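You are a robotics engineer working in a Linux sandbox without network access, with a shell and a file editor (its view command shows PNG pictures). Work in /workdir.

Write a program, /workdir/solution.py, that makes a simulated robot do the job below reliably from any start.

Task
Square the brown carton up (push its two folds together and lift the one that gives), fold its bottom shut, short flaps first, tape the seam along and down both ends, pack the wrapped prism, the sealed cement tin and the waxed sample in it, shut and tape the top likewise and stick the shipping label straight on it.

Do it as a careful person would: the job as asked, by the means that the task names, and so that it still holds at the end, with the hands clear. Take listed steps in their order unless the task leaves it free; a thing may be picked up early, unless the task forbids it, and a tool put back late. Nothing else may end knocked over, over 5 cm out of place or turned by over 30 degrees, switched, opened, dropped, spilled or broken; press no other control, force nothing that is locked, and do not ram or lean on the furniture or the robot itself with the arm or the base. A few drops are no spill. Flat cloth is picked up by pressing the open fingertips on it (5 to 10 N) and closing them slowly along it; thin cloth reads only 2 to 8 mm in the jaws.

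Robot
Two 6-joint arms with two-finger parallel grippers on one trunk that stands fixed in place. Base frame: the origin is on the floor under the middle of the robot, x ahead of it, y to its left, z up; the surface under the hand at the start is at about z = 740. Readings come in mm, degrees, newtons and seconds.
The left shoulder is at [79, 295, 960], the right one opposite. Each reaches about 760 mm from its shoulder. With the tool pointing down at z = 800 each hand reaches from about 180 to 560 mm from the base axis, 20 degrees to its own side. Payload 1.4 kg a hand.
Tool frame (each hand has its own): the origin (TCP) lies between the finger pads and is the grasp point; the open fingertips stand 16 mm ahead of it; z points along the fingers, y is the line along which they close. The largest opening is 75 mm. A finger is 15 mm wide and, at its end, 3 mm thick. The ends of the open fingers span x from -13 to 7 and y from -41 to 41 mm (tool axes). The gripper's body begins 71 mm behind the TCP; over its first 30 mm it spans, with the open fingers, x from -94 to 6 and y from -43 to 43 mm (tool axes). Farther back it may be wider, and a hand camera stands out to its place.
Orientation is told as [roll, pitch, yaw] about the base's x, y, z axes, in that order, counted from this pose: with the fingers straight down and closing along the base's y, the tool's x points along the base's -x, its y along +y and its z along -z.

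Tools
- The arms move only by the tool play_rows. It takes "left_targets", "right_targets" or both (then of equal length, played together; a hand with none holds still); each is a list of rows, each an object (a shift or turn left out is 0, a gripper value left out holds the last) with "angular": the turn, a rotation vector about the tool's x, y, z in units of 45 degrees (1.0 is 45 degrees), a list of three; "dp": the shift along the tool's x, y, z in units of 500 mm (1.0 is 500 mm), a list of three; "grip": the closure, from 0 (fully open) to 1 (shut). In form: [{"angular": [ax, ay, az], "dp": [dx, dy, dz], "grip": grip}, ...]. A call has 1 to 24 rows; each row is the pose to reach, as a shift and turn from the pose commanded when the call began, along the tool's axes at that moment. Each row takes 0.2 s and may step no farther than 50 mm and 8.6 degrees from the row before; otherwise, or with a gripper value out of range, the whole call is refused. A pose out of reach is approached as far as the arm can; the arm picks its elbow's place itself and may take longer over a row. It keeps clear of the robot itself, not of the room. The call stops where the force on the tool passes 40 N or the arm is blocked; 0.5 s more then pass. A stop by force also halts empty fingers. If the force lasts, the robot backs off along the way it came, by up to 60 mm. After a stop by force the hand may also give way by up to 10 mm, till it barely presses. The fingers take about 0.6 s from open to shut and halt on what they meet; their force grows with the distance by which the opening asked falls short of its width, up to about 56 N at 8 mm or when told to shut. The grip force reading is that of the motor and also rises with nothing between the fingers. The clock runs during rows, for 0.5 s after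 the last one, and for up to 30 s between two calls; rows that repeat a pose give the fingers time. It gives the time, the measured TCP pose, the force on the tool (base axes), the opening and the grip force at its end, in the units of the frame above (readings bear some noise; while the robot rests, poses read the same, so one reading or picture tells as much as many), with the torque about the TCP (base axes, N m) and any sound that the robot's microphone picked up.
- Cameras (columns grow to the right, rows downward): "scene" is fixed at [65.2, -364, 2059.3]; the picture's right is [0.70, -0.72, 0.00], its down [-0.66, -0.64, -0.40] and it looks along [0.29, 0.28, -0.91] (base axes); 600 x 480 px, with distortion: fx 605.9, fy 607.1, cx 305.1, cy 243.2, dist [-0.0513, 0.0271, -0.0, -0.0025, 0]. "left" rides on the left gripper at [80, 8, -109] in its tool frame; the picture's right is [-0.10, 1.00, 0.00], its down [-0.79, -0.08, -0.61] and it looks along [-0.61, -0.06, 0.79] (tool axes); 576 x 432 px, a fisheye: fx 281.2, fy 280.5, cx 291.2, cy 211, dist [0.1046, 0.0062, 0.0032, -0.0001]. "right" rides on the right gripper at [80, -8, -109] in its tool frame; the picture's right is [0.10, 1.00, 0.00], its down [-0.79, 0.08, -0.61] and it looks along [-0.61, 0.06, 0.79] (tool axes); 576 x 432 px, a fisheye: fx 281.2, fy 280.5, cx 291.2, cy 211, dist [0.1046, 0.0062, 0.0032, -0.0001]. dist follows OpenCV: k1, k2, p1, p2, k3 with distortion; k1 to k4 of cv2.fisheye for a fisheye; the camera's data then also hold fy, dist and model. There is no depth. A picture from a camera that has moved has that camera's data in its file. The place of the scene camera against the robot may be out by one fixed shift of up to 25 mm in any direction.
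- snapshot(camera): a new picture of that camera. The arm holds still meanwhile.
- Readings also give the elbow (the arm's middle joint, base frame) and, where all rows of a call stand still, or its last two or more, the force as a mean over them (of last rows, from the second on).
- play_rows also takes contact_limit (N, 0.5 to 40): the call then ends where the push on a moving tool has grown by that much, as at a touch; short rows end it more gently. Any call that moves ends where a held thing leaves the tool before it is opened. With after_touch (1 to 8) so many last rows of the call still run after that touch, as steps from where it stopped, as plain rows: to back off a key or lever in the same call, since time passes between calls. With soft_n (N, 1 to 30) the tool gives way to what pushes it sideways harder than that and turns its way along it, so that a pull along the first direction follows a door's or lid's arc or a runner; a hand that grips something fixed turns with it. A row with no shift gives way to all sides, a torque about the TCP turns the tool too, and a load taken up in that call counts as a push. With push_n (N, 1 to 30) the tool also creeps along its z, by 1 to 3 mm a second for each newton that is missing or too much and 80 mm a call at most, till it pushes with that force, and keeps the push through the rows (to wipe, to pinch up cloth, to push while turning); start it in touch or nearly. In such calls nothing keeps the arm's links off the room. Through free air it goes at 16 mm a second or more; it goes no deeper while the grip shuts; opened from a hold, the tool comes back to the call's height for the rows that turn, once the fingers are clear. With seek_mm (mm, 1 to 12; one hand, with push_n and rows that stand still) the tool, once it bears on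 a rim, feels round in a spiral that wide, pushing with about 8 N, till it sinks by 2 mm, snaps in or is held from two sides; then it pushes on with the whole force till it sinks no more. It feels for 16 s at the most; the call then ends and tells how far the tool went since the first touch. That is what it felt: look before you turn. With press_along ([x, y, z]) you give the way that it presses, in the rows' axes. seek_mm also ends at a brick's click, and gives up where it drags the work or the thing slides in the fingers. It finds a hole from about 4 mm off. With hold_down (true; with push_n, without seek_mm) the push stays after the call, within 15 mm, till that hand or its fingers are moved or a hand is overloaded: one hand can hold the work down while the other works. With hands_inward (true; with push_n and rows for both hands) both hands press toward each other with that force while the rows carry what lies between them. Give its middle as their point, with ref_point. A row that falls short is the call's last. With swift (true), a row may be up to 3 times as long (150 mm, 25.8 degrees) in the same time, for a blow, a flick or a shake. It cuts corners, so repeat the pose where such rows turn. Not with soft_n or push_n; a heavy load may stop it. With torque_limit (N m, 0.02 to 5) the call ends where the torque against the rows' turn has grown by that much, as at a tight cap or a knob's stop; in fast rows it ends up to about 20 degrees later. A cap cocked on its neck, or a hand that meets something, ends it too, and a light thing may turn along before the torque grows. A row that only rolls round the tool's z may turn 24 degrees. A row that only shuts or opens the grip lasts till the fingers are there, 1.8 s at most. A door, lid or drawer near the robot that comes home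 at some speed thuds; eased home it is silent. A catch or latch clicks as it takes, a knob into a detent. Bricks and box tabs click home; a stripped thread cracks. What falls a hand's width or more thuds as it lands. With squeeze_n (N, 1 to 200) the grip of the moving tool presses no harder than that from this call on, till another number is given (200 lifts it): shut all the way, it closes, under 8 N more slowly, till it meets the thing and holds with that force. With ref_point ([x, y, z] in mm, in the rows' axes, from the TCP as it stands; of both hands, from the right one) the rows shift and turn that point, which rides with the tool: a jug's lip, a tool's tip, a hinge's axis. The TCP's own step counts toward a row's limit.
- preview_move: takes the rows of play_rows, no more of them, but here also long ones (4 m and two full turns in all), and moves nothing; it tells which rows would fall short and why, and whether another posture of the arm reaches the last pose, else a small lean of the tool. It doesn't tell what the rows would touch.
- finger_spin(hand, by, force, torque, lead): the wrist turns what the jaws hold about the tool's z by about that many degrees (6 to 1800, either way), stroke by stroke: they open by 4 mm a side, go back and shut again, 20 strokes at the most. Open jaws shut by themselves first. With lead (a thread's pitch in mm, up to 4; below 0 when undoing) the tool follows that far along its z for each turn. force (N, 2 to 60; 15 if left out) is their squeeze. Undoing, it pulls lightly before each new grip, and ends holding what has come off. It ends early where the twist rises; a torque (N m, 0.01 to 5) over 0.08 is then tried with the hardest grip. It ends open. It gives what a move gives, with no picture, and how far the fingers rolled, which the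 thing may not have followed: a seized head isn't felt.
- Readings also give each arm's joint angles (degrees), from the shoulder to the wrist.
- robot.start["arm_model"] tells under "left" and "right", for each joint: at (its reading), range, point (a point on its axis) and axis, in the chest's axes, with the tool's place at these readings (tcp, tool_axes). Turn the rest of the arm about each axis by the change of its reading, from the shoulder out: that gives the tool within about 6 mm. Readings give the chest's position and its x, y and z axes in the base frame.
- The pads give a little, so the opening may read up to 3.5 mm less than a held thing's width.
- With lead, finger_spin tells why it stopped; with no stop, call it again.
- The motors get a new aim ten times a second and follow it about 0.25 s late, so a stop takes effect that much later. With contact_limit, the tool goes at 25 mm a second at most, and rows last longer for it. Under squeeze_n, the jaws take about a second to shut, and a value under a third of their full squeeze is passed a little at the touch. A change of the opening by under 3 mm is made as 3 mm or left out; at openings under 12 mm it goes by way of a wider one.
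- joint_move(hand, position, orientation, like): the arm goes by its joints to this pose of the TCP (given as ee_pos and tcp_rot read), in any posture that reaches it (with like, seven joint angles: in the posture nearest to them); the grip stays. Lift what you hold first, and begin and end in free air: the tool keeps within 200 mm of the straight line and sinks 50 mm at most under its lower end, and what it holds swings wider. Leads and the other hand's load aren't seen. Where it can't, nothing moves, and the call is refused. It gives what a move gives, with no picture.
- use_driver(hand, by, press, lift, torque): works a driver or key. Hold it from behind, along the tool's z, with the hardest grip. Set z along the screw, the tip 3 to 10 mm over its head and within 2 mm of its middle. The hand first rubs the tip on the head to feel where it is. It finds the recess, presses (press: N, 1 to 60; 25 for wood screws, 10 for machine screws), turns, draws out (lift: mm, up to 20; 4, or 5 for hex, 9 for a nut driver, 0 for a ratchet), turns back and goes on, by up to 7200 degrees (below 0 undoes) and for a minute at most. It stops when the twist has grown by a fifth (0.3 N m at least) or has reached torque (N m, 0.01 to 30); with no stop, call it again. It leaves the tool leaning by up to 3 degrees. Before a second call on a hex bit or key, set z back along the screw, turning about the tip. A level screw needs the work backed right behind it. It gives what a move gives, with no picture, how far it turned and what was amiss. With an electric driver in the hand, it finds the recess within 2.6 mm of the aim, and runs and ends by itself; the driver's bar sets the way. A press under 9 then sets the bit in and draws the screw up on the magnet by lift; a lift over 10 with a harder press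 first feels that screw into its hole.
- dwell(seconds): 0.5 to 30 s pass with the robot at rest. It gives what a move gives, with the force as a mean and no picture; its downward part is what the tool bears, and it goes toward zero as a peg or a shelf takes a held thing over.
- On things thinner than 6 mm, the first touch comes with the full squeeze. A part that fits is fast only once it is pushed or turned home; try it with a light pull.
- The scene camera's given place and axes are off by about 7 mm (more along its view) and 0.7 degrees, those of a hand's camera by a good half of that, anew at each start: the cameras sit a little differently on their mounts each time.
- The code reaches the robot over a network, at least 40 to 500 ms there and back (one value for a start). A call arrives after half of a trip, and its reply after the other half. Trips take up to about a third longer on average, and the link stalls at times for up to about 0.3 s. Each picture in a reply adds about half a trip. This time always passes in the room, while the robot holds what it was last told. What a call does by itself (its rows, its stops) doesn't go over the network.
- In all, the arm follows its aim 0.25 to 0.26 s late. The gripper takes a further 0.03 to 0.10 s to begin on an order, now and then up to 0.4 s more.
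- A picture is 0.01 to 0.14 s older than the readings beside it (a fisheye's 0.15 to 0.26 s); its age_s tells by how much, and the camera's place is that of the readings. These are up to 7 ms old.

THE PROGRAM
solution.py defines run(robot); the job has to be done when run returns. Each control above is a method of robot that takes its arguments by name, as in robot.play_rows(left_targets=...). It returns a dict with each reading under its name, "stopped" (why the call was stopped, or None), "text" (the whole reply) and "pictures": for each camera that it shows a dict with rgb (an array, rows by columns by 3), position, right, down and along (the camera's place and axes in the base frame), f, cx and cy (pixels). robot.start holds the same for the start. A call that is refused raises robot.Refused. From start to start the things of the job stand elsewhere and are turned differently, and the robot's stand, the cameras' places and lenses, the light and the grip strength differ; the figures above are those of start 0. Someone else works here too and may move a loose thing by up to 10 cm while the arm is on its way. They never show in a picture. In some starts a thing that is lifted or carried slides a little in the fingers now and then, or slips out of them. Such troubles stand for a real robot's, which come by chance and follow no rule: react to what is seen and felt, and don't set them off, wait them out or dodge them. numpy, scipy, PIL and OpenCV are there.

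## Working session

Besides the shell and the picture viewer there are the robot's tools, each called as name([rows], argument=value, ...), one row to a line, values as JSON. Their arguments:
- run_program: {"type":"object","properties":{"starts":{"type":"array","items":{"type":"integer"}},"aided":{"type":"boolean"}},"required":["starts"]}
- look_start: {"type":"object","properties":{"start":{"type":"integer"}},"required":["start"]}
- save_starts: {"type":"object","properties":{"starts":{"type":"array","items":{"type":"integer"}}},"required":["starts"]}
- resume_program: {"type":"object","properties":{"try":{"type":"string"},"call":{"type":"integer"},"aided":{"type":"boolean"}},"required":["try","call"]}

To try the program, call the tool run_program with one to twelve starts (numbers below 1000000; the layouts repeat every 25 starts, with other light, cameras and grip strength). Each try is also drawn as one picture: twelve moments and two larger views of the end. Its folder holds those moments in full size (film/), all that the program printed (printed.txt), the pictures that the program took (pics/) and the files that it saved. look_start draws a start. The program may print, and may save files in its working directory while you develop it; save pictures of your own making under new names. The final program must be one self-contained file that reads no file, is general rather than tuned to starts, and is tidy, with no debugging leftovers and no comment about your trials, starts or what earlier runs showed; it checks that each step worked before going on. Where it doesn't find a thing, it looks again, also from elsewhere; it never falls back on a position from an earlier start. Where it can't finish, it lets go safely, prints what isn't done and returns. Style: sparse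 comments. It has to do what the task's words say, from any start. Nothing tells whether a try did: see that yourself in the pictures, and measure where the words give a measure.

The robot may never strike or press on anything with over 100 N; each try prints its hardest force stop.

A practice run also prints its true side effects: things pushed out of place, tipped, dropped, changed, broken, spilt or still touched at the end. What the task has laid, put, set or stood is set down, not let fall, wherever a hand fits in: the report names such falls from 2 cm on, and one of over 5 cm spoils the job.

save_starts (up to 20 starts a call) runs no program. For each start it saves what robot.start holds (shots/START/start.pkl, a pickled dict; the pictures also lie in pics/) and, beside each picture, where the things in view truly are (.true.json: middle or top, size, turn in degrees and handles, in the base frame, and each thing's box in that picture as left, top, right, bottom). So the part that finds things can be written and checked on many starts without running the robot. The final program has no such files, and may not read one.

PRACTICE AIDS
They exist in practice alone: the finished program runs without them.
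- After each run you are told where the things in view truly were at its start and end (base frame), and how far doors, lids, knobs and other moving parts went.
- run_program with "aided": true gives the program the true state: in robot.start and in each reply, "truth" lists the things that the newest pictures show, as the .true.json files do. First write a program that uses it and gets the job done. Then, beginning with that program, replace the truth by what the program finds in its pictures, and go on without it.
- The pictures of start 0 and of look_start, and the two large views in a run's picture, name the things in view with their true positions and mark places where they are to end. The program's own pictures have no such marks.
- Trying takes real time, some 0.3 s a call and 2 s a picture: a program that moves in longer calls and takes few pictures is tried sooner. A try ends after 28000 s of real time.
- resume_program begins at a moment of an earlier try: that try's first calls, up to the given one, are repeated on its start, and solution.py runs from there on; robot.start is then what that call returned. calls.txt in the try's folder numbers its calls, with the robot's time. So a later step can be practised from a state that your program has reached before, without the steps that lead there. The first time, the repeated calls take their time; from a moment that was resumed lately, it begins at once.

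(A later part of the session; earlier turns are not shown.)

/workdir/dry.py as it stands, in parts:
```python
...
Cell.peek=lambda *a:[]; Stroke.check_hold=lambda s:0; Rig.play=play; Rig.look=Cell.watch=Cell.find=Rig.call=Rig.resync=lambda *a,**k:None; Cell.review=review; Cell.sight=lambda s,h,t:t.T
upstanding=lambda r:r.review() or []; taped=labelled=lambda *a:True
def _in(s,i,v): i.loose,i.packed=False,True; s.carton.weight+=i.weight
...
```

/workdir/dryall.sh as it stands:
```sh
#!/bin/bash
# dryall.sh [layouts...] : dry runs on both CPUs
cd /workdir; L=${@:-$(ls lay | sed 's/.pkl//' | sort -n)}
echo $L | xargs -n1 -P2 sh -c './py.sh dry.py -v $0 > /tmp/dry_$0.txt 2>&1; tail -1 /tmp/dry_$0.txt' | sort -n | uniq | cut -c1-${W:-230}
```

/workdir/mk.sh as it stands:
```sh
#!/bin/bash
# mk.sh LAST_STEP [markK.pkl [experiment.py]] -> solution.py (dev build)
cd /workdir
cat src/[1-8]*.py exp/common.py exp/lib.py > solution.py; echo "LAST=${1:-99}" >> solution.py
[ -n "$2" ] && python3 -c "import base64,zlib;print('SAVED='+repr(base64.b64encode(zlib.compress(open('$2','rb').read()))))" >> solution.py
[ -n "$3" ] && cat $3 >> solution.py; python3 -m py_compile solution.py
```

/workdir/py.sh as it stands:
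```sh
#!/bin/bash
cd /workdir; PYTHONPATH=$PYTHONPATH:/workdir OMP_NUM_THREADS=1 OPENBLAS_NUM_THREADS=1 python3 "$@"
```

```bash
cd /workdir && sed -i 's/taped=labelled=lambda \*a:True/taped=labelled=lambda *a:True; confirm_taken=lambda *a:0/' dry.py && cat dry.py && time ./dryall.sh 11 4 13 17
```

```text
"""dry.py [-v] layout|mark.pkl ... : the whole job on ideal kinematics, no physics"""
import sys; exec(open('/workdir/dev.py').read())
V='-v' in sys.argv; OUT=[]
def log(*a):
    if V and not str(a[0]).startswith(('   gun','   took','   open','   follow')): print(*a)
    if a[0]=='position': DEV['pos']=f'{a[2]}{a[4]}'
    if a[0] in('shift','gun'): OUT.append(a[0][0].upper())
noise=np.random.default_rng(1)
def play(self,steps):
    for h in steps[0]:
        a=self.arm[h]; a.command,a.aim,a.lean=steps[-1][h][:3]; a.q=a.aim.copy()
        if steps[-1][h][3] is not None: a.opening=steps[-1][h][3]
        if a.held and a.grasp is not None: a.opening=a.held.width
    DEV['rows']=DEV.get('rows',0)+len(steps)+3
    return None,len(steps)
def dev_reach(arm,path):
    sp=min([arm.solve(p)[1] for p in path if np.ndim(p)==2]+[0])
    if sp<-1: OUT.append(f'!{sys._getframe(2).f_code.co_name}/{sys._getframe(3).f_code.co_name}{sp:.0f}')
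def review(s):
    s.park(); s.carton.T=nudged(s.carton.T,noise.normal(0,(3,3,1))); s.guesses=[]
    if s.carton.T[2,2]>.9 and abs(wrap(heading(s.carton.T)+80))>90: s.carton.T=s.carton.T@pose(R=rz(180))
    return []
Cell.peek=lambda *a:[]; Stroke.check_hold=lambda s:0; Rig.play=play; Rig.look=Cell.watch=Cell.find=Rig.call=Rig.resync=lambda *a,**k:None; Cell.review=review; Cell.sight=lambda s,h,t:t.T
upstanding=lambda r:r.review() or []; taped=labelled=lambda *a:True; confirm_taken=lambda *a:0
def _in(s,i,v): i.loose,i.packed=False,True; s.carton.weight+=i.weight
Cell.look_inside=_in
exec(open('/workdir/exp/drypatch.py').read())
_req=require
def require(c,m): _req(c or 'in the jaws' in m or 'not taken' in m,m)
for name in [a for a in sys.argv[1:] if a!='-v']:
    rig=Cell(FakeRobot(20)); k0=thaw(rig,open(name if '.pkl' in name else f'lay/{name}.pkl','rb').read())['k']; OUT.clear(); t0=time.time(); DEV['rows']=0
    if name.isdigit(): rig.clear_view(load_view(f'shots/{name}/pics/000_scene.png'))
    for h,a in rig.arm.items(): a.q=a.aim=a.command=a.solve(rig.parks[h])[0]
    for k,(n,step) in list(enumerate(STEPS))[k0:]:
        t=time.time(); DEV['pos']=''; open(f'/tmp/st_{name.split("/")[-1]}_{k}.pkl','wb').write(freeze(rig,k=k))
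        try: step(rig)
        except Trouble as e: OUT.append(f'FAIL {k} {e} {[f.name for f in traceback.extract_tb(e.__traceback__)][1:-2]}'); open(f'/tmp/st_{name.split("/")[-1]}_f.pkl','wb').write(freeze(rig,k=k)); break
        if k in(2,3,4,7,10,11,14): OUT.append(DEV['pos'])
        if V: print('==',k,n,f'{time.time()-t:.0f}s')
    print(name[-20:],*OUT,f'{time.time()-t0:.0f}s',f"{DEV['rows']/5:.0f}s"*V,flush=True)
4 (413 -144 -86)19 S (420 -9 -90)4 (454 -110 -28)23 G (402 37 -94)54 (413 31 -94)3 (498 -173 -52)9 (497 -168 -53)17 71s 954s
11 S S S (467 -128 -97)26 (496 -58 -82)30 (485 -78 -16)72 G S (450 -288 -106)56 S (496 -65 -98)7 (537 -163 -56)11 (533 -166 -58)9 114s 1142s
13 (395 -60 -84)8 (414 -10 -84)4 (442 -119 -28)20 G (408 74 -102)52 S (419 67 -102)2 (510 -145 -76)17 (510 -140 -77)7 65s 922s
17 (419 -50 -84)18 (402 -18 -87)4 (460 -138 -28)25 G (389 -1 -96)45 (400 -7 -96)3 (540 -135 -74)24 (540 -130 -74)10 68s 772s
real	3m2.574s
user	5m16.594s
sys	0m0.245s
```

```bash
cd /workdir && cat src/40_rig.py src/45_choice.py
```

```text
class Trouble(Exception):
    pass


def require(condition, complaint):
    if not condition:
        raise Trouble(complaint)


# Per joint: how far friction holds it behind its command, its droop, its play (degrees), its stiffness (N m / rad).
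FRICTION = vec(0.38, 1.05, 0.95, 1.28, 1.12, 0.87)
DROOP = vec(0, 0.22, 0.2, 0.05, 0, 0)
PLAY = vec(0.17, 0.06, 0.03, 0.05, 0.08, 0.08)
STIFFNESS = vec(80, 80, 80, 10, 10, 10)
USUAL_POSTURE = vec(5, 15, 95, 70, 90, 0)
TRUNK = [Box(pose(), (-200, -400, 0), (124, 400, 900)), Box(pose(), (-200, -400, 790), (167, 400, 878)), Drum((-20, 0), 60, 1700)]
TABLE_TOP = Box(pose(), (0, -2000, 0), (2000, 2000, TABLE))
NOTHING = np.zeros((0, 4))


def friction(q):
    return FRICTION + vec(0, 0.9 * sind(q[1]), 0, 0, 0, 0)


def between(A, B, mm=30.0, deg=5.0):
    d, a = gap(A, B)
    n = max(1, math.ceil(max(d / mm, a / deg)))
    return [blend(A, B, (k + 1) / n) for k in range(n)]


def through(poses, mm=30.0, deg=5.0):
    return [T for A, B in zip(poses, poses[1:]) for T in between(A, B, mm, deg)]


class Arm:
    """State of one arm. Poses are true ones; `error` (joint offsets, base, camera mount) maps readings to them."""

    def __init__(self, hand, reply):
        self.hand = hand
        self.set_error(np.zeros(18))
        self.lean = np.zeros(6)
        self.read(reply)
        self.command = self.q.copy()
        self.aim = self.q.copy()
        self.sure = False
        self.hold(None)

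    def hold(self, thing, grasp=None):
        """Notes what is in the jaws and, if the hand bears it, the hand's pose in that thing's frame."""
        self.held, self.grasp = thing, grasp
        self.load = NOTHING if grasp is None else moved(inv(grasp), thing.balls)

    def set_error(self, error):
        self.error = error
        base = arm_base(self.hand)
        self.drift = (fk(self.hand, USUAL_POSTURE + error[:6]) - fk(self.hand, USUAL_POSTURE))[:3, 3]
        self.base = pose(base - self.drift + error[6:9], rotvec(error[9:12])) @ pose(-base)
        self.unbase = inv(self.base)
        self.mount = pose(error[12:15], rotvec(error[15:18]))

    def read(self, reply):
        h = self.hand
        self.told = read_pose(reply, h)
        self.q = read_joints(reply, h)
        finer = ik(h, self.told)[0]
        if np.abs(finer - self.q).max() < 0.4:
            self.q = finer
        self.force = np.array(reply.get(h + "_mean force", reply[h + "_force"]), float)
        self.moment = np.array(reply[h + "_moment"], float)
        self.opening = reply[h + "_opening"]

    def stray(self, q):
        """The readings allow for the drift that the joint offsets cause, but less and less as the arm stretches out."""
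        half = max(0, q[2] - FORE_BEND) / 2
        yaw, lean = SIDE[self.hand] * q[0], q[1] + half
        outward = (self.drift[0] * cosd(yaw) + self.drift[1] * sind(yaw)) * sind(lean) + self.drift[2] * cosd(lean)
        return max(0, 1 - 38.7 * sind(half) / (abs(outward) + 1e-6))

    def at(self, q):
        return shifted(self.base @ fk(self.hand, q + self.error[:6]), self.drift * self.stray(q))

    def solve(self, T):
        stray = 0.0
        for _ in range(4):
            q, spare = ik(self.hand, self.unbase @ shifted(T, -self.drift * stray))
            q, before = q - self.error[:6], stray
            stray = self.stray(q)
            if abs(stray - before) < 0.03:
                break
        return q, min(spare if q[2] < 20 else 99, (q - JOINT_LOW).min(), (JOINT_HIGH - q).min())

    @property
    def now(self):
        return self.at(self.q - PLAY * self.lean)

    @property
    def goal(self):
        return self.at(self.aim)

    @property
    def miss(self):
        return gap(self.now, self.goal)[0]

    def give(self, q):
        """How far (mm) the tool gives to a newton."""
        J = jacobian(self.hand, q)[:3]
        return 1000 * (J / STIFFNESS) @ J.T + 0.5 * np.eye(3)

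    def force_for(self, shift):
        return np.linalg.solve(self.give(self.q), shift)

    def balls(self, q=None, opening=None):
        q = self.q if q is None else q
        tool = np.vstack([hand_balls(self.hand, round(self.opening if opening is None else opening)), self.load])
        links = arm_balls(self.hand, q + self.error[:6])
        outward = np.minimum(np.linalg.norm(links[:, :2] - arm_base(self.hand)[:2], axis=1, keepdims=True) / 400, 1)
        return np.vstack([moved(self.at(q), tool), links + (moved(self.base, links) - links) * outward])

    def bulk(self, q=None, opening=None):
        """A coarse cover, as an obstacle for the other arm."""
        q = self.q if q is None else q
        half = (self.opening if opening is None else opening) / 2
        fingers = np.array([(x, s * (half + y), z, r) for s in (-1, 1) for x, y, z, r in
                            ((-4, 0, 4, 13), (-10, 4, -20, 19), (-12, 12, -50, 27), (-50, 8, -55, 27))])
        rest = self.balls(q, opening)
        return Balls(np.vstack([moved(self.at(q), fingers), rest[rest[:, 3] > 0]]))


class Rig:
    def __init__(self, robot):
        self.robot = robot
        self.arm = {h: Arm(h, robot.start) for h in HANDS}
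        self.scene_error = pose()
        self.rng = np.random.default_rng(0)
        self.heard = []
        self.tints = {}

    def call(self, name, **args):
        reply = getattr(self.robot, name)(**args)
        dev_reply(self, name, reply)  # dev
        for line in re.findall(r"heard: (.*)", reply["text"]):
            self.heard += line.split(", ")
        if "left_ee_pos" in reply:
            for arm in self.arm.values():
                arm.read(reply)
        return reply

    def other(self, hand):
        return self.arm["left" if hand == "right" else "right"]

    def look(self, camera):
        view = View(self.call("snapshot", camera=camera)["pictures"][camera])
        view.camera = camera
        view.joints = {h: a.q - PLAY * a.lean for h, a in self.arm.items()}
        view.openings = {h: a.opening for h, a in self.arm.items()}  # dev
        if camera in HANDS:
            view.mount = inv(self.arm[camera].told) @ view.told
        self.aim_view(view)
        view.hide(np.vstack([arm.bulk().balls for arm in self.arm.values()]))
        view.tints = self.tints
        dev_view(self, view)  # dev
        return view

    def aim_view(self, view):
        if view.camera in HANDS:
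            arm = self.arm[view.camera]
            view.T = arm.at(view.joints[view.camera]) @ view.mount @ arm.mount
        else:
            view.T = view.told @ self.scene_error

    def resync(self, hand):
        """Makes the commanded pose known again; needs free air."""
        arm = self.arm[hand]
        if arm.sure:
            return
        q = np.clip(arm.q, JOINT_LOW + 1, JOINT_HIGH - 1)
        T = fk(hand, q)
        try:
            self.call("joint_move", hand=hand, position=T[:3, 3].tolist(),
                      orientation=told_angles(T[:3, :3]).tolist(), like=np.insert(q, 2, 0).tolist())
        except self.robot.Refused as why:
            log("resync refused", why); DEV["n"] += 1  # dev
            return
        arm.command, arm.aim, arm.lean, arm.sure = q, arm.q.copy(), np.zeros(6), True

    def commands(self, arm, joints, pushes, lean):
        """Commands that lead the joints by their friction and by the give under load."""
        out, last = [], arm.aim
        for q, push in zip(joints, pushes):
            lean = np.clip(lean + (q - last) / 0.15, -1, 1)
            last = q
            wrench = np.zeros(6)
            wrench[:len(push)] = push
            if arm.grasp is not None:
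                lever = fk(arm.hand, q)[:3, :3] @ apply(inv(arm.grasp), arm.held.middle) / 1000
                wrench += arm.held.weight * np.r_[UP, np.cross(lever, UP)]
            give = np.degrees(jacobian(arm.hand, q).T @ wrench / STIFFNESS) if wrench.any() else 0.0
            out.append((np.clip(q + lean * friction(q) - DROOP + give, JOINT_LOW + 0.5, JOINT_HIGH - 0.5), q, lean))
        return out

    def run(self, paths, opening=None, push=None, rest=1):
        """Plays poses (or joint angles) for one or both hands, leading them so that they push with the given wrenches."""
        count = max(len(p) for p in paths.values()) + rest

        def padded(items):
            return list(items) + [items[-1]] * (count - len(items))

        plans, grips = {}, {}
        for h, path in paths.items():
            arm = self.arm[h]
            joints = [np.clip(p if np.ndim(p) == 1 else arm.solve(p)[0], JOINT_LOW, JOINT_HIGH) for p in path]
            dev_reach(arm, path)  # dev
            force = (push or {}).get(h, np.zeros(3))
            plans[h] = self.commands(arm, padded(joints), padded(force if isinstance(force, list) else [force]), arm.lean)
            value = (opening or {}).get(h)
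            grips[h] = padded(value if isinstance(value, list) else [value])
        steps, last = [], {h: self.arm[h].command for h in paths}
        for k in range(count):
            gaps = [gap(fk(h, last[h]), fk(h, plans[h][k][0])) for h in paths]
            n = max(1, math.ceil(max(max(d / 46, a / 7.9) for d, a in gaps)))
            for i in range(1, n + 1):
                steps.append({h: (last[h] + (plans[h][k][0] - last[h]) * i / n, *plans[h][k][1:], grips[h][k])
                              for h in paths})
            last = {h: plans[h][k][0] for h in paths}
        size = math.ceil(len(steps) / math.ceil(len(steps) / 24))
        size = DEV.get("chunk") or size  # dev
        while steps:
            stopped, done = self.play(steps[:size])
            if DEV.get("chunk"): DEV["trace"](self)  # dev
            if stopped and ("left the tool" not in stopped or any(self.arm[h].held for h in paths)):
                raise Trouble(stopped)
            steps = steps[done:]

    def play(self, steps):
        args = {}
        for h in steps[0]:
            origin, rows = inv(fk(h, self.arm[h].command)), []
            for step in steps:
                D = origin @ fk(h, step[h][0])
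                rows.append({"dp": (D[:3, 3] / 500).tolist(), "angular": (rotlog(D[:3, :3]) / 45).tolist()})
                if step[h][3] is not None:
                    rows[-1]["grip"] = float(np.clip(1 - step[h][3] / 75, 0, 1))
            args[h + "_targets"] = rows
        reply = self.call("play_rows", **args)
        row = re.search(r"in row (\d+)", reply["stopped"] or "")
        for h in steps[0]:
            arm = self.arm[h]
            if reply["stopped"]:
                track = [arm.command] + [step[h][0] for step in steps]
                track = [a + (b - a) * t for a, b in zip(track, track[1:]) for t in np.linspace(0, 1, 9)]
                arm.sure = "now the measured one" in reply["text"]
                arm.command = arm.q.copy() if arm.sure else min(track, key=lambda q: norm(fk(h, q)[:3, 3] - arm.told[:3, 3]))
                arm.aim, arm.lean = arm.q.copy(), np.zeros(6)
            else:
                arm.command, arm.aim, arm.lean = steps[-1][h][:3]
                arm.sure &= f"{h} hand out of reach" not in reply["text"]
        dev_moved(self, list(steps[0]), reply)  # dev
        return reply["stopped"], max(1, int(row[1]) - 1) if row else len(steps)

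    def go(self, hand, *poses, mm=30.0, deg=5.0, opening=None, push=np.zeros(3), rest=1):
        self.run({hand: through([self.arm[hand].goal, *poses], mm, deg)}, {hand: opening}, {hand: push}, rest)

    def go_both(self, left, right, mm=30.0, deg=5.0, **options):
        ends = {"left": left, "right": right}
        n = max(len(between(self.arm[h].goal, ends[h], mm, deg)) for h in HANDS)
        self.run({h: [blend(self.arm[h].goal, ends[h], (k + 1) / n) for k in range(n)] for h in HANDS}, **options)

    def follow(self, paths, push, most, rows=3, opening=None):
        """Plays paths against a load, adding up to `most` newtons to the expected push where a hand falls behind."""
        extra = {h: np.zeros(3) for h in paths}
        for k in range(0, max(map(len, paths.values())), rows):
            self.run({h: path[k:k + rows] for h, path in paths.items()}, {h: opening and opening[k:k + rows] for h in paths},
                     {h: [force + extra[h] for force in push[h][k:k + rows]] for h in paths}, rest=0)
            for h in paths:
                extra[h] = limited(extra[h] + 0.7 * self.arm[h].force_for((self.arm[h].goal - self.arm[h].now)[:3, 3]), most)
            if opening: log("   follow", ints((self.arm[h].now - self.arm[h].goal)[:3, 3] @ self.carton.T[:3, :3]), extra[h] @ self.carton.T[:3, :3])  # dev

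    def trim(self, *hands, within=3.5, tries=2):
        """Nudges the joints that friction has left off their aim."""
        for _ in range(tries):
            step = {}
            for arm in (self.arm[h] for h in hands):
                if arm.miss > within:
                    miss, lead = arm.aim - arm.q + PLAY * arm.lean, arm.command - arm.q
                    way, off = np.sign(miss), np.abs(miss) > np.where(miss * arm.lean > 0, 0.1, 0.35)
                    command = arm.q + miss + way * np.maximum(way * lead, 0.85 * friction(arm.q) - way * DROOP)
                    step[arm.hand] = (np.where(off, command, arm.command), arm.aim, np.where(off, way, arm.lean), None)
            if not step:
                return
            self.play([{h: ((self.arm[h].command + row[0]) / 2, *row[1:]) for h, row in step.items()}, step, step])

    def grip(self, hand, opening):
        self.run({hand: [self.arm[hand].aim]}, {hand: opening}, rest=2)

    def plan(self, hand, end, things, margin=20.0, opening=None):
        """A way for the joints from the present aim to `end` that keeps clear of the things."""
        arm = self.arm[hand]
        things = list(things) + TRUNK + [TABLE_TOP, self.other(hand).bulk()]
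        ends = [arm.aim, end]

        def rooms(q):
            balls = arm.balls(q, opening)
            return np.array([room(balls, [t]) for t in things])

        tips = [arm.at(q) for q in ends]
        slack = [np.minimum(rooms(q) - 1.5, margin) for q in ends]

        def free(q):
            T = arm.at(q)
            need = np.full(len(things), margin)
            for tip, near in zip(tips, slack):
                need = np.minimum(need, near + 0.25 * norm(T[:3, 3] - tip[:3, 3]))
            return self.unfolded(hand, q) and (rooms(q) >= need).all()

        def clear(a, b):
            n = math.ceil(reach_of(b - a) / 14)
            order = sorted(range(1, n + 1), key=lambda k: -(k & -k))
            return all(free(a + (b - a) * k / n) for k in order)

        if clear(*ends):
            return ends
        trees = [[(ends[0], None)], [(ends[1], None)]]
        low = np.maximum(np.minimum(*ends) - vec(30, 45, 40, 45, 35, 35), JOINT_LOW + 3)
        high = np.minimum(np.maximum(*ends) + vec(25, 15, 35, 35, 35, 35), JOINT_HIGH - 3)

        def grow(tree, target, limit):
            node = min(tree, key=lambda n: reach_of(n[0] - target))
            for _ in range(limit):
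                far = reach_of(target - node[0])
                q = target if far < 60 else node[0] + (target - node[0]) * 60 / far
                if not clear(node[0], q):
                    break
                node = (q, node)
                tree.append(node)
                if far < 60:
                    return node, True
            return node, False

        for turn in range(900):
            side = turn % 2
            target = self.rng.uniform(low, high)
            if turn < 8:
                T = tips[side]
                target, spare = arm.solve(shifted(T, [UP * 90, -T[:3, 2] * 90, UP * 160, UP * 70 - T[:3, 2] * 110][turn // 2]))
                if spare < 1:
                    continue
            a, _ = grow(trees[side], target, 4)
            b, met = grow(trees[1 - side], a[0], 40)
            if met:
                break
        else:
            return None
        halves = []
        for node in ((a, b) if side == 0 else (b, a)):
            halves.append([])
            while node is not None:
                halves[-1].append(node[0])
                node = node[1]
        way = halves[0][::-1] + halves[1][1:]
        for _ in range(40):
            i, j = sorted(self.rng.integers(0, len(way), 2))
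            if j > i + 1 and clear(way[i], way[j]):
                way[i + 1:j] = []
        return way

    @staticmethod
    def unfolded(hand, q):
        """Whether the hand and its camera stay clear of their own arm."""
        shoulder, elbow, pitch, _, T = arm_chain(hand, q)
        links = np.array([a + (b - a) * t for a, b in ((shoulder - UP * 60, elbow), (elbow, pitch)) for t in (0, 0.2, 0.4, 0.6, 0.8)])
        ends = apply(T, [CAMERA_AT[hand], TIP])
        return np.linalg.norm(links[:, None] - ends, axis=-1).min() > 105

    def travel(self, hand, target, things, margin=20.0, opening=None, speed=1.0, rest=1):
        arm = self.arm[hand]
        end = target if np.ndim(target) == 1 else arm.solve(target)[0]
        widest = max(arm.opening, opening or 0)
        way = self.plan(hand, end, things, margin, widest) or self.plan(hand, end, things, margin / 3, widest)
        require(way, f"no free way for the {hand} hand")
        path = []
        for a, b in zip(way, way[1:]):
            d, turn = np.sum([gap(fk(hand, a + (b - a) * t), fk(hand, a + (b - a) * (t + 0.25))) for t in (0, 0.25, 0.5, 0.75)], 0)
            n = max(1, math.ceil(max(d / 40, turn / 7, np.abs(b - a).max() / 8) / speed))
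            path += [a + (b - a) * (k + 1) / n for k in range(n)] + [b]
        self.run({hand: path[:-1]}, {hand: opening}, rest=rest)
        if not arm.sure or arm.miss > 22:
            log("   desync", hand, arm.sure, round(arm.miss))  # dev
            arm.sure = False
            self.resync(hand)
            self.run({hand: list(np.linspace(arm.q, end, 4))}, rest=rest)


def reach_of(dq):
    """Roughly how far (mm) a change of the joints moves the hand."""
    return norm(dq * vec(9, 9, 7, 4.5, 3.3, 2.2))


NO_PLAN = (math.inf, None)


def cheapest(plans):
    return min([NO_PLAN, *plans], key=lambda plan: plan[0])


def strain(q, spare):
    """How awkward a posture is: near a limit, stretched out, or with the wrist's axes in line."""
    return max(0, 10 - spare) ** 2 / 4 + max(0, 62 - q[2]) ** 2 / 40 + max(0, abs(q[4] - 90) - 58) ** 2 / 20


def rank(rig, hand, options, things, opening, count=1, clear=15.0, least=2.0):
    """The best of the options (cost, poses, value). A pose may come with things of its own, which it may touch."""
    arm, ranked = rig.arm[hand], []
    for cost, poses, value in options:
        joints, steps, worst = [], [], 0.0
        for step in poses:
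            steps.append(step if isinstance(step, tuple) else (step, []))
            q, spare = arm.solve(steps[-1][0])
            if spare < 2 or (joints and np.abs(q - joints[-1]).max() > 75):
                break
            joints.append(q)
            worst = max(worst, strain(q, spare))
        else:
            ranked.append((cost + worst, len(ranked), joints, steps, value))
    best = []
    for cost, _, joints, steps, value in sorted(ranked):
        if len(best) == count and cost >= best[-1][0]:
            break
        tight = clear
        for q, (T, touched) in zip(joints, steps):
            balls = arm.balls(q, opening)
            relief = np.maximum(0, clear + 2 - 0.13 * np.linalg.norm((balls[:, :3] - apply(T, TIP)) @ T[:3, ::2], axis=1))
            tight = min(tight, room(balls, list(things) + TRUNK), room(balls - np.outer(relief, (0, 0, 0, 1)), touched + [TABLE_TOP]))
            if tight < least or not rig.unfolded(hand, q):
                break
        else:
            best = sorted(best + [(cost + (clear - tight) ** 2 / 4, value, joints)], key=lambda b: b[0])[:count]
    return best


def choose(rig, hand, options, things, opening, **margins):
    return (rank(rig, hand, options, things, opening, **margins) or [NO_PLAN])[0][:2]


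def choose_pair(rig, options, things, openings=(0, 0)):
    """The best options for both hands at once: they have to keep clear of each other, too."""
    found, best = [], NO_PLAN
    for h, opening in zip(HANDS, openings):
        found.append([(cost, value, [rig.arm[h].bulk(q, opening) for q in joints])
                      for cost, value, joints in rank(rig, h, options(h), things, opening, 8)])
        if not found[-1]:
            return best
    for a in found[0]:
        for b in found[1]:
            if a[0] + b[0] < best[0]:
                tight = min(room(one.balls, [other]) for one, other in zip(a[2], b[2]))
                cost = a[0] + b[0] + max(0, 25 - tight) ** 2 / 20
                if tight > 0 and cost < best[0]:
                    best = (cost, {"left": a[1], "right": b[1]})
    return best


def tip_on(point, R, toward, opening=0.0):
    """Pose whose fingertips' middle lies over `point`, their foremost corner in the plane there."""
    lead = np.abs(toward @ R[:, :2]) @ (8, opening / 2 + 3)
    return place(point - toward * lead, R, TIP)


def leaning(rng, direction, most, least=0.0):
    """A random tool orientation within so many degrees of a direction."""
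    slant = math.sqrt(rng.uniform(least ** 2, most ** 2))
    return axes(direction, x=(0.3, 0.5, 0.7)) @ rz(rng.uniform(0, 360)) @ ry(slant) @ rz(rng.uniform(0, 360))


def search(rng, cost, start, spread, tries):
    """A random descent on cost(x), which gives (cost, value)."""
    x, best = np.array(start, float), cost(np.array(start, float))
    for k in range(tries):
        y = x + rng.normal(0, spread) * (1 - 0.8 * k / tries) * (rng.random(len(x)) < 0.7)
        found = cost(y)
        if found[0] < best[0]:
            x, best = y, found
    return best
```

```bash
cd /workdir && ./mk.sh 99
```

```text
(no output)
```

run_program(starts=[11,4,13,17], aided=true)

```text
start 11: the program ran to its end; ended at 1356 s after 712 calls; force stops 0; side effects: none; picture: runs/111_start11/film.png
truly, at the start (base frame, mm): wrapped prism middle [563.0, 95.0, 760.0], turned 86.0 degrees; brown carton inside top [517.0, -262.0, 818.0], turned -115.0 degrees; sealed cement tin middle [538.0, -50.0, 760.0], turned 150.0 degrees; waxed sample middle [637.0, -95.0, 760.0], turned 3.0 degrees; shipping label middle [718.0, -1.0, 815.0], turned -102.0 degrees; brown carton front bottom flap middle [477.0, -243.0, 742.0], turned to 0.0 degrees (shut 90.0, open 0.0); brown carton left bottom flap middle [496.0, -213.0, 748.0], turned to 0.0 degrees (shut 90.0, open 0.0); brown carton back bottom flap middle [414.0, -379.0, 751.0], turned to 0.0 degrees (shut 90.0, open 0.0); brown carton right bottom flap middle [402.0, -413.0, 744.0], turned to -0.0 degrees (shut 90.0, open 0.0); brown carton left wall middle [572.0, -249.0, 748.0], turned to 2.0 degrees (shut 90.0, open 0.0); brown carton back wall middle [494.0, -417.0, 751.0], turned to 178.0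 degrees (shut 90.0, open 0.0); brown carton left top flap middle [649.0, -285.0, 748.0], turned to 0.0 degrees (shut 90.0, open 0.0); brown carton front top flap middle [638.0, -319.0, 742.0], turned to 0.0 degrees (shut 90.0, open 0.0); brown carton back top flap middle [574.0, -455.0, 751.0], turned to 0.0 degrees (shut 90.0, open 0.0)
truly, at the end (base frame, mm): brown carton middle [459.0, -259.0, 792.0], turned 123.0 degrees; shipping label middle [503.0, -227.0, 845.0], turned -146.0 degrees; brown carton front top flap middle [491.0, -238.0, 843.0], turned to 90.3 degrees (shut 90.0, open 0.0); brown carton left top flap middle [562.0, -278.0, 839.0], turned to 90.0 degrees (shut 90.0, open 0.0); brown carton right top flap middle [482.0, -154.0, 839.0], turned to 90.0 degrees (shut 90.0, open 0.0); brown carton left wall middle [584.0, -309.0, 792.0], turned to 88.9 degrees (shut 90.0, open 0.0); brown carton back top flap middle [554.0, -194.0, 843.0], turned to 90.2 degrees (shut 90.0, open 0.0); red tape gun middle [484.0, -665.0, 769.0], turned 3.0 degrees; brown carton right wall middle [461.0, -123.0, 792.0], turned to 88.9 degrees (shut 90.0, open 0.0); brown carton back wall middle [586.0, -173.0, 792.0], turned to 91.1 degrees (shut 90.0, open 0.0)
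truly, parts that move: brown carton front bottom flap turns from 90 (shut) to 0 (open) degrees: 0 at the start, -0.2 to 90.3 on the way, 90 at the end; brown carton left bottom flap turns from 90 (shut) to 0 (open) degrees: 0 at the start, -0.2 to 140.2 on the way, 89.7 at the end; brown carton back bottom flap turns from 90 (shut) to 0 (open) degrees: 0 at the start, -2.1 to 90.3 on the way, 90 at the end; brown carton right bottom flap turns from 90 (shut) to 0 (open) degrees: -0 at the start, -0 to 131.9 on the way, 89.7 at the end; brown carton left wall turns from 90 (shut) to 0 (open) degrees: 2 at the start, 2 to 135 on the way, 88.9 at the end; brown carton back wall turns from 90 (shut) to 0 (open) degrees: 178 at the start, 45 to 178 on the way, 91.1 at the end; brown carton left top flap turns from 90 (shut) to 0 (open) degrees: 0 at the start, 0 to 120.6 on the way, 90 at the end; brown carton front top flap turns from 90 (shut) to 0 (open) degrees: 0 at the start, -0.9 to 90.3 on the way, 90.3 at the end
setback: the tape has not taken on the second end

start 4: the program ran to its end; ended at 1091 s after 449 calls; force stops 0; side effects: none; picture: runs/111_start4/film.png
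truly, at the start (base frame, mm): brown carton middle [500.0, -241.0, 742.0], turned -92.0 degrees; wrapped prism middle [468.0, 92.0, 760.0], turned 172.0 degrees; brown carton inside top [456.0, -239.0, 818.0], turned -92.0 degrees; sealed cement tin middle [591.0, 3.0, 760.0], turned 30.0 degrees; waxed sample middle [447.0, 215.0, 760.0], turned -6.0 degrees; shipping label middle [725.0, -6.0, 815.0], turned -66.0 degrees; brown carton left bottom flap middle [417.0, -203.0, 748.0], turned to 0.0 degrees (shut 90.0, open 0.0); brown carton front bottom flap middle [412.0, -238.0, 742.0], turned to 0.0 degrees (shut 90.0, open 0.0); brown carton left wall middle [502.0, -206.0, 748.0], turned to 2.0 degrees (shut 90.0, open 0.0); brown carton back bottom flap middle [406.0, -388.0, 751.0], turned to 0.0 degrees (shut 90.0, open 0.0); brown carton left top flap middle [587.0, -209.0, 748.0], turned to 0.0 degrees (shut 90.0, open 0.0); brown carton right bottom flap middle [409.0, -423.0, 744.0], turned to -0.0 degrees (shut 90.0, open 0.0); brown carton back wall middle [495.0, -391.0, 751.0], turned to 178.0 degrees (shut 90.0, open 0.0); brown carton front top flap middle [589.0, -244.0, 742.0], turned to 0.0 degrees (shut 90.0, open 0.0); brown carton right wall middle [494.0, -426.0, 744.0], turned to 2.0 degrees (shut 90.0, open 0.0); brown carton back top flap middle [584.0, -394.0, 751.0], turned to 0.0 degrees (shut 90.0, open 0.0)
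truly, at the end (base frame, mm): brown carton middle [320.0, 46.0, 792.0], turned 83.0 degrees; wrapped prism middle [442.0, 43.0, 767.0], turned -100.0 degrees; waxed sample middle [447.0, 215.0, 760.0], turned -6.0 degrees; shipping label middle [725.0, -6.0, 815.0], turned -66.0 degrees; brown carton right top flap middle [410.0, 146.0, 877.0], turned to 1.3 degrees (shut 90.0, open 0.0); brown carton right wall middle [410.0, 147.0, 792.0], turned to 89.8 degrees (shut 90.0, open 0.0); brown carton front top flap middle [319.0, 46.0, 881.0], turned to -0.4 degrees (shut 90.0, open 0.0); brown carton right bottom flap middle [405.0, 109.0, 746.0], turned to 89.9 degrees (shut 90.0, open 0.0); brown carton back top flap middle [471.0, 26.0, 881.0], turned to 0.8 degrees (shut 90.0, open 0.0); brown carton front bottom flap middle [357.0, 41.0, 742.0], turned to 90.2 degrees (shut 90.0, open 0.0)
truly, parts that move: brown carton left bottom flap turns from 90 (shut) to 0 (open) degrees: 0 at the start, -0.2 to 134.2 on the way, 89.9 at the end; brown carton front bottom flap turns from 90 (shut) to 0 (open) degrees: 0 at the start, 0 to 90.3 on the way, 90.2 at the end; brown carton left wall turns from 90 (shut) to 0 (open) degrees: 2 at the start, 2 to 135 on the way, 89.8 at the end; brown carton back bottom flap turns from 90 (shut) to 0 (open) degrees: 0 at the start, -3.5 to 90.3 on the way, 90.2 at the end; brown carton left top flap turns from 90 (shut) to 0 (open) degrees: 0 at the start, -7 to 0.1 on the way, -1.4 at the end; brown carton right bottom flap turns from 90 (shut) to 0 (open) degrees: -0 at the start, -0 to 138 on the way, 89.9 at the end; brown carton back wall turns from 90 (shut) to 0 (open) degrees: 178 at the start, 45 to 178 on the way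, 90.2 at the end; brown carton front top flap turns from 90 (shut) to 0 (open) degrees: 0 at the start, -1.5 to 2.1 on the way, -0.4 at the end
setback: the wrapped prism is not where it was
setback: stopped in row 7 (left hand): the held thing left the tool; the commanded pose is now the measured one
setback: the sealed cement tin does not go down into the carton

start 13: the program ran to its end; ended at 1506 s after 721 calls; force stops 0; side effects: waxed sample was let fall 2 cm into its place; picture: runs/111_start13/film.png
truly, at the start (base frame, mm): brown carton middle [422.0, 21.0, 742.0], turned -68.0 degrees; wrapped prism middle [301.0, 258.0, 760.0], turned -83.0 degrees; brown carton inside top [381.0, 4.0, 818.0], turned -68.0 degrees; sealed cement tin middle [585.0, 80.0, 760.0], turned -167.0 degrees; waxed sample middle [357.0, 344.0, 760.0], turned 172.0 degrees; shipping label middle [500.0, 337.0, 815.0], turned -61.0 degrees; brown carton left bottom flap middle [330.0, 22.0, 748.0], turned to 0.0 degrees (shut 90.0, open 0.0); brown carton front bottom flap middle [340.0, -12.0, 742.0], turned to 0.0 degrees (shut 90.0, open 0.0); label feeder middle [523.0, 350.0, 777.0], turned -61.0 degrees; brown carton back bottom flap middle [395.0, -151.0, 751.0], turned to 0.0 degrees (shut 90.0, open 0.0); brown carton left wall middle [409.0, 53.0, 748.0], turned to 2.0 degrees (shut 90.0, open 0.0); brown carton right bottom flap middle [412.0, -183.0, 744.0], turned to -0.0 degrees (shut 90.0, open 0.0); brown carton back wall middle [478.0, -118.0, 751.0], turned to 178.0 degrees (shut 90.0, open 0.0); brown carton right wall middle [491.0, -151.0, 744.0], turned to 2.0 degrees (shut 90.0, open 0.0); brown carton left top flap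 middle [488.0, 85.0, 748.0], turned to 0.0 degrees (shut 90.0, open 0.0); brown carton front top flap middle [505.0, 54.0, 742.0], turned to 0.0 degrees (shut 90.0, open 0.0)
truly, at the end (base frame, mm): brown carton middle [455.0, -139.0, 792.0], turned 106.0 degrees; shipping label middle [553.0, -110.0, 845.0], turned -163.0 degrees; label feeder middle [523.0, 350.0, 777.0], turned -61.0 degrees; red tape gun middle [577.0, -386.0, 769.0], turned 24.0 degrees
truly, parts that move: brown carton left bottom flap turns from 90 (shut) to 0 (open) degrees: 0 at the start, -0.1 to 137.5 on the way, 89.7 at the end; brown carton front bottom flap turns from 90 (shut) to 0 (open) degrees: 0 at the start, 0 to 90.3 on the way, 90 at the end; brown carton back bottom flap turns from 90 (shut) to 0 (open) degrees: 0 at the start, -3.2 to 90.3 on the way, 90 at the end; brown carton left wall turns from 90 (shut) to 0 (open) degrees: 2 at the start, 2 to 135 on the way, 89.7 at the end; brown carton right bottom flap turns from 90 (shut) to 0 (open) degrees: -0 at the start, -0 to 133.4 on the way, 89.7 at the end; brown carton back wall turns from 90 (shut) to 0 (open) degrees: 178 at the start, 45 to 178 on the way, 90.3 at the end; brown carton right wall turns from 90 (shut) to 0 (open) degrees: 2 at the start, 2 to 135 on the way, 89.7 at the end; brown carton left top flap turns from 90 (shut) to 0 (open) degrees: 0 at the start, 0 to 123.6 on the way, 90 at the end
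setback: the tape has not taken on the second end
setback: the tape has not taken on the second end
setback: the tape has not taken on the second end

start 17: the program ran to its end; ended at 1173 s after 612 calls; force stops 0; side effects: none; picture: runs/111_start17/film.png
truly, at the start (base frame, mm): brown carton middle [462.0, 19.0, 742.0], turned -86.0 degrees; wrapped prism middle [342.0, 297.0, 760.0], turned -92.0 degrees; brown carton inside top [418.0, 16.0, 818.0], turned -86.0 degrees; sealed cement tin middle [452.0, 189.0, 760.0], turned -76.0 degrees; waxed sample middle [432.0, 328.0, 760.0], turned 29.0 degrees; shipping label middle [562.0, 278.0, 815.0], turned -74.0 degrees; brown carton left bottom flap middle [375.0, 49.0, 748.0], turned to 0.0 degrees (shut 90.0, open 0.0); brown carton front bottom flap middle [374.0, 14.0, 742.0], turned to 0.0 degrees (shut 90.0, open 0.0); brown carton back bottom flap middle [383.0, -136.0, 751.0], turned to 0.0 degrees (shut 90.0, open 0.0); brown carton left wall middle [460.0, 54.0, 748.0], turned to 2.0 degrees (shut 90.0, open 0.0); brown carton back wall middle [472.0, -130.0, 751.0], turned to 178.0 degrees (shut 90.0, open 0.0); label feeder middle [587.0, 285.0, 777.0], turned -74.0 degrees; brown carton left top flap middle [545.0, 59.0, 748.0], turned to 0.0 degrees (shut 90.0, open 0.0); brown carton front top flap middle [551.0, 25.0, 742.0], turned to 0.0 degrees (shut 90.0, open 0.0); brown carton back top flap middle [560.0, -125.0, 751.0], turned to 0.0 degrees (shut 90.0, open 0.0)
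truly, at the end (base frame, mm): brown carton middle [497.0, -178.0, 792.0], turned 111.0 degrees; shipping label middle [552.0, -148.0, 845.0], turned -158.0 degrees; label feeder middle [587.0, 285.0, 777.0], turned -74.0 degrees; brown carton front top flap middle [533.0, -165.0, 843.0], turned to 90.3 degrees (shut 90.0, open 0.0); brown carton left top flap middle [595.0, -219.0, 839.0], turned to 90.0 degrees (shut 90.0, open 0.0); red tape gun middle [612.0, -394.0, 769.0], turned 46.0 degrees; brown carton left wall middle [609.0, -255.0, 792.0], turned to 89.6 degrees (shut 90.0, open 0.0)
truly, parts that move: brown carton left bottom flap turns from 90 (shut) to 0 (open) degrees: 0 at the start, -0.4 to 136.8 on the way, 89.7 at the end; brown carton front bottom flap turns from 90 (shut) to 0 (open) degrees: 0 at the start, -0.3 to 90.3 on the way, 90 at the end; brown carton back bottom flap turns from 90 (shut) to 0 (open) degrees: 0 at the start, -1.2 to 90.3 on the way, 90 at the end; brown carton left wall turns from 90 (shut) to 0 (open) degrees: 2 at the start, 2 to 135 on the way, 89.6 at the end; brown carton back wall turns from 90 (shut) to 0 (open) degrees: 178 at the start, 45 to 178 on the way, 90.4 at the end; brown carton left top flap turns from 90 (shut) to 0 (open) degrees: 0 at the start, 0 to 124.2 on the way, 90 at the end; brown carton front top flap turns from 90 (shut) to 0 (open) degrees: 0 at the start, -1.4 to 90.3 on the way, 90.3 at the end; brown carton back top flap turns from 90 (shut) to 0 (open) degrees: 0 at the start, -1 to 90.3 on the way, 90.2 at the end
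setback: the tape gun has slipped in the fingers
setback: stopped in row 23 (right hand): the held thing left the tool; the commanded pose is now the measured one
```

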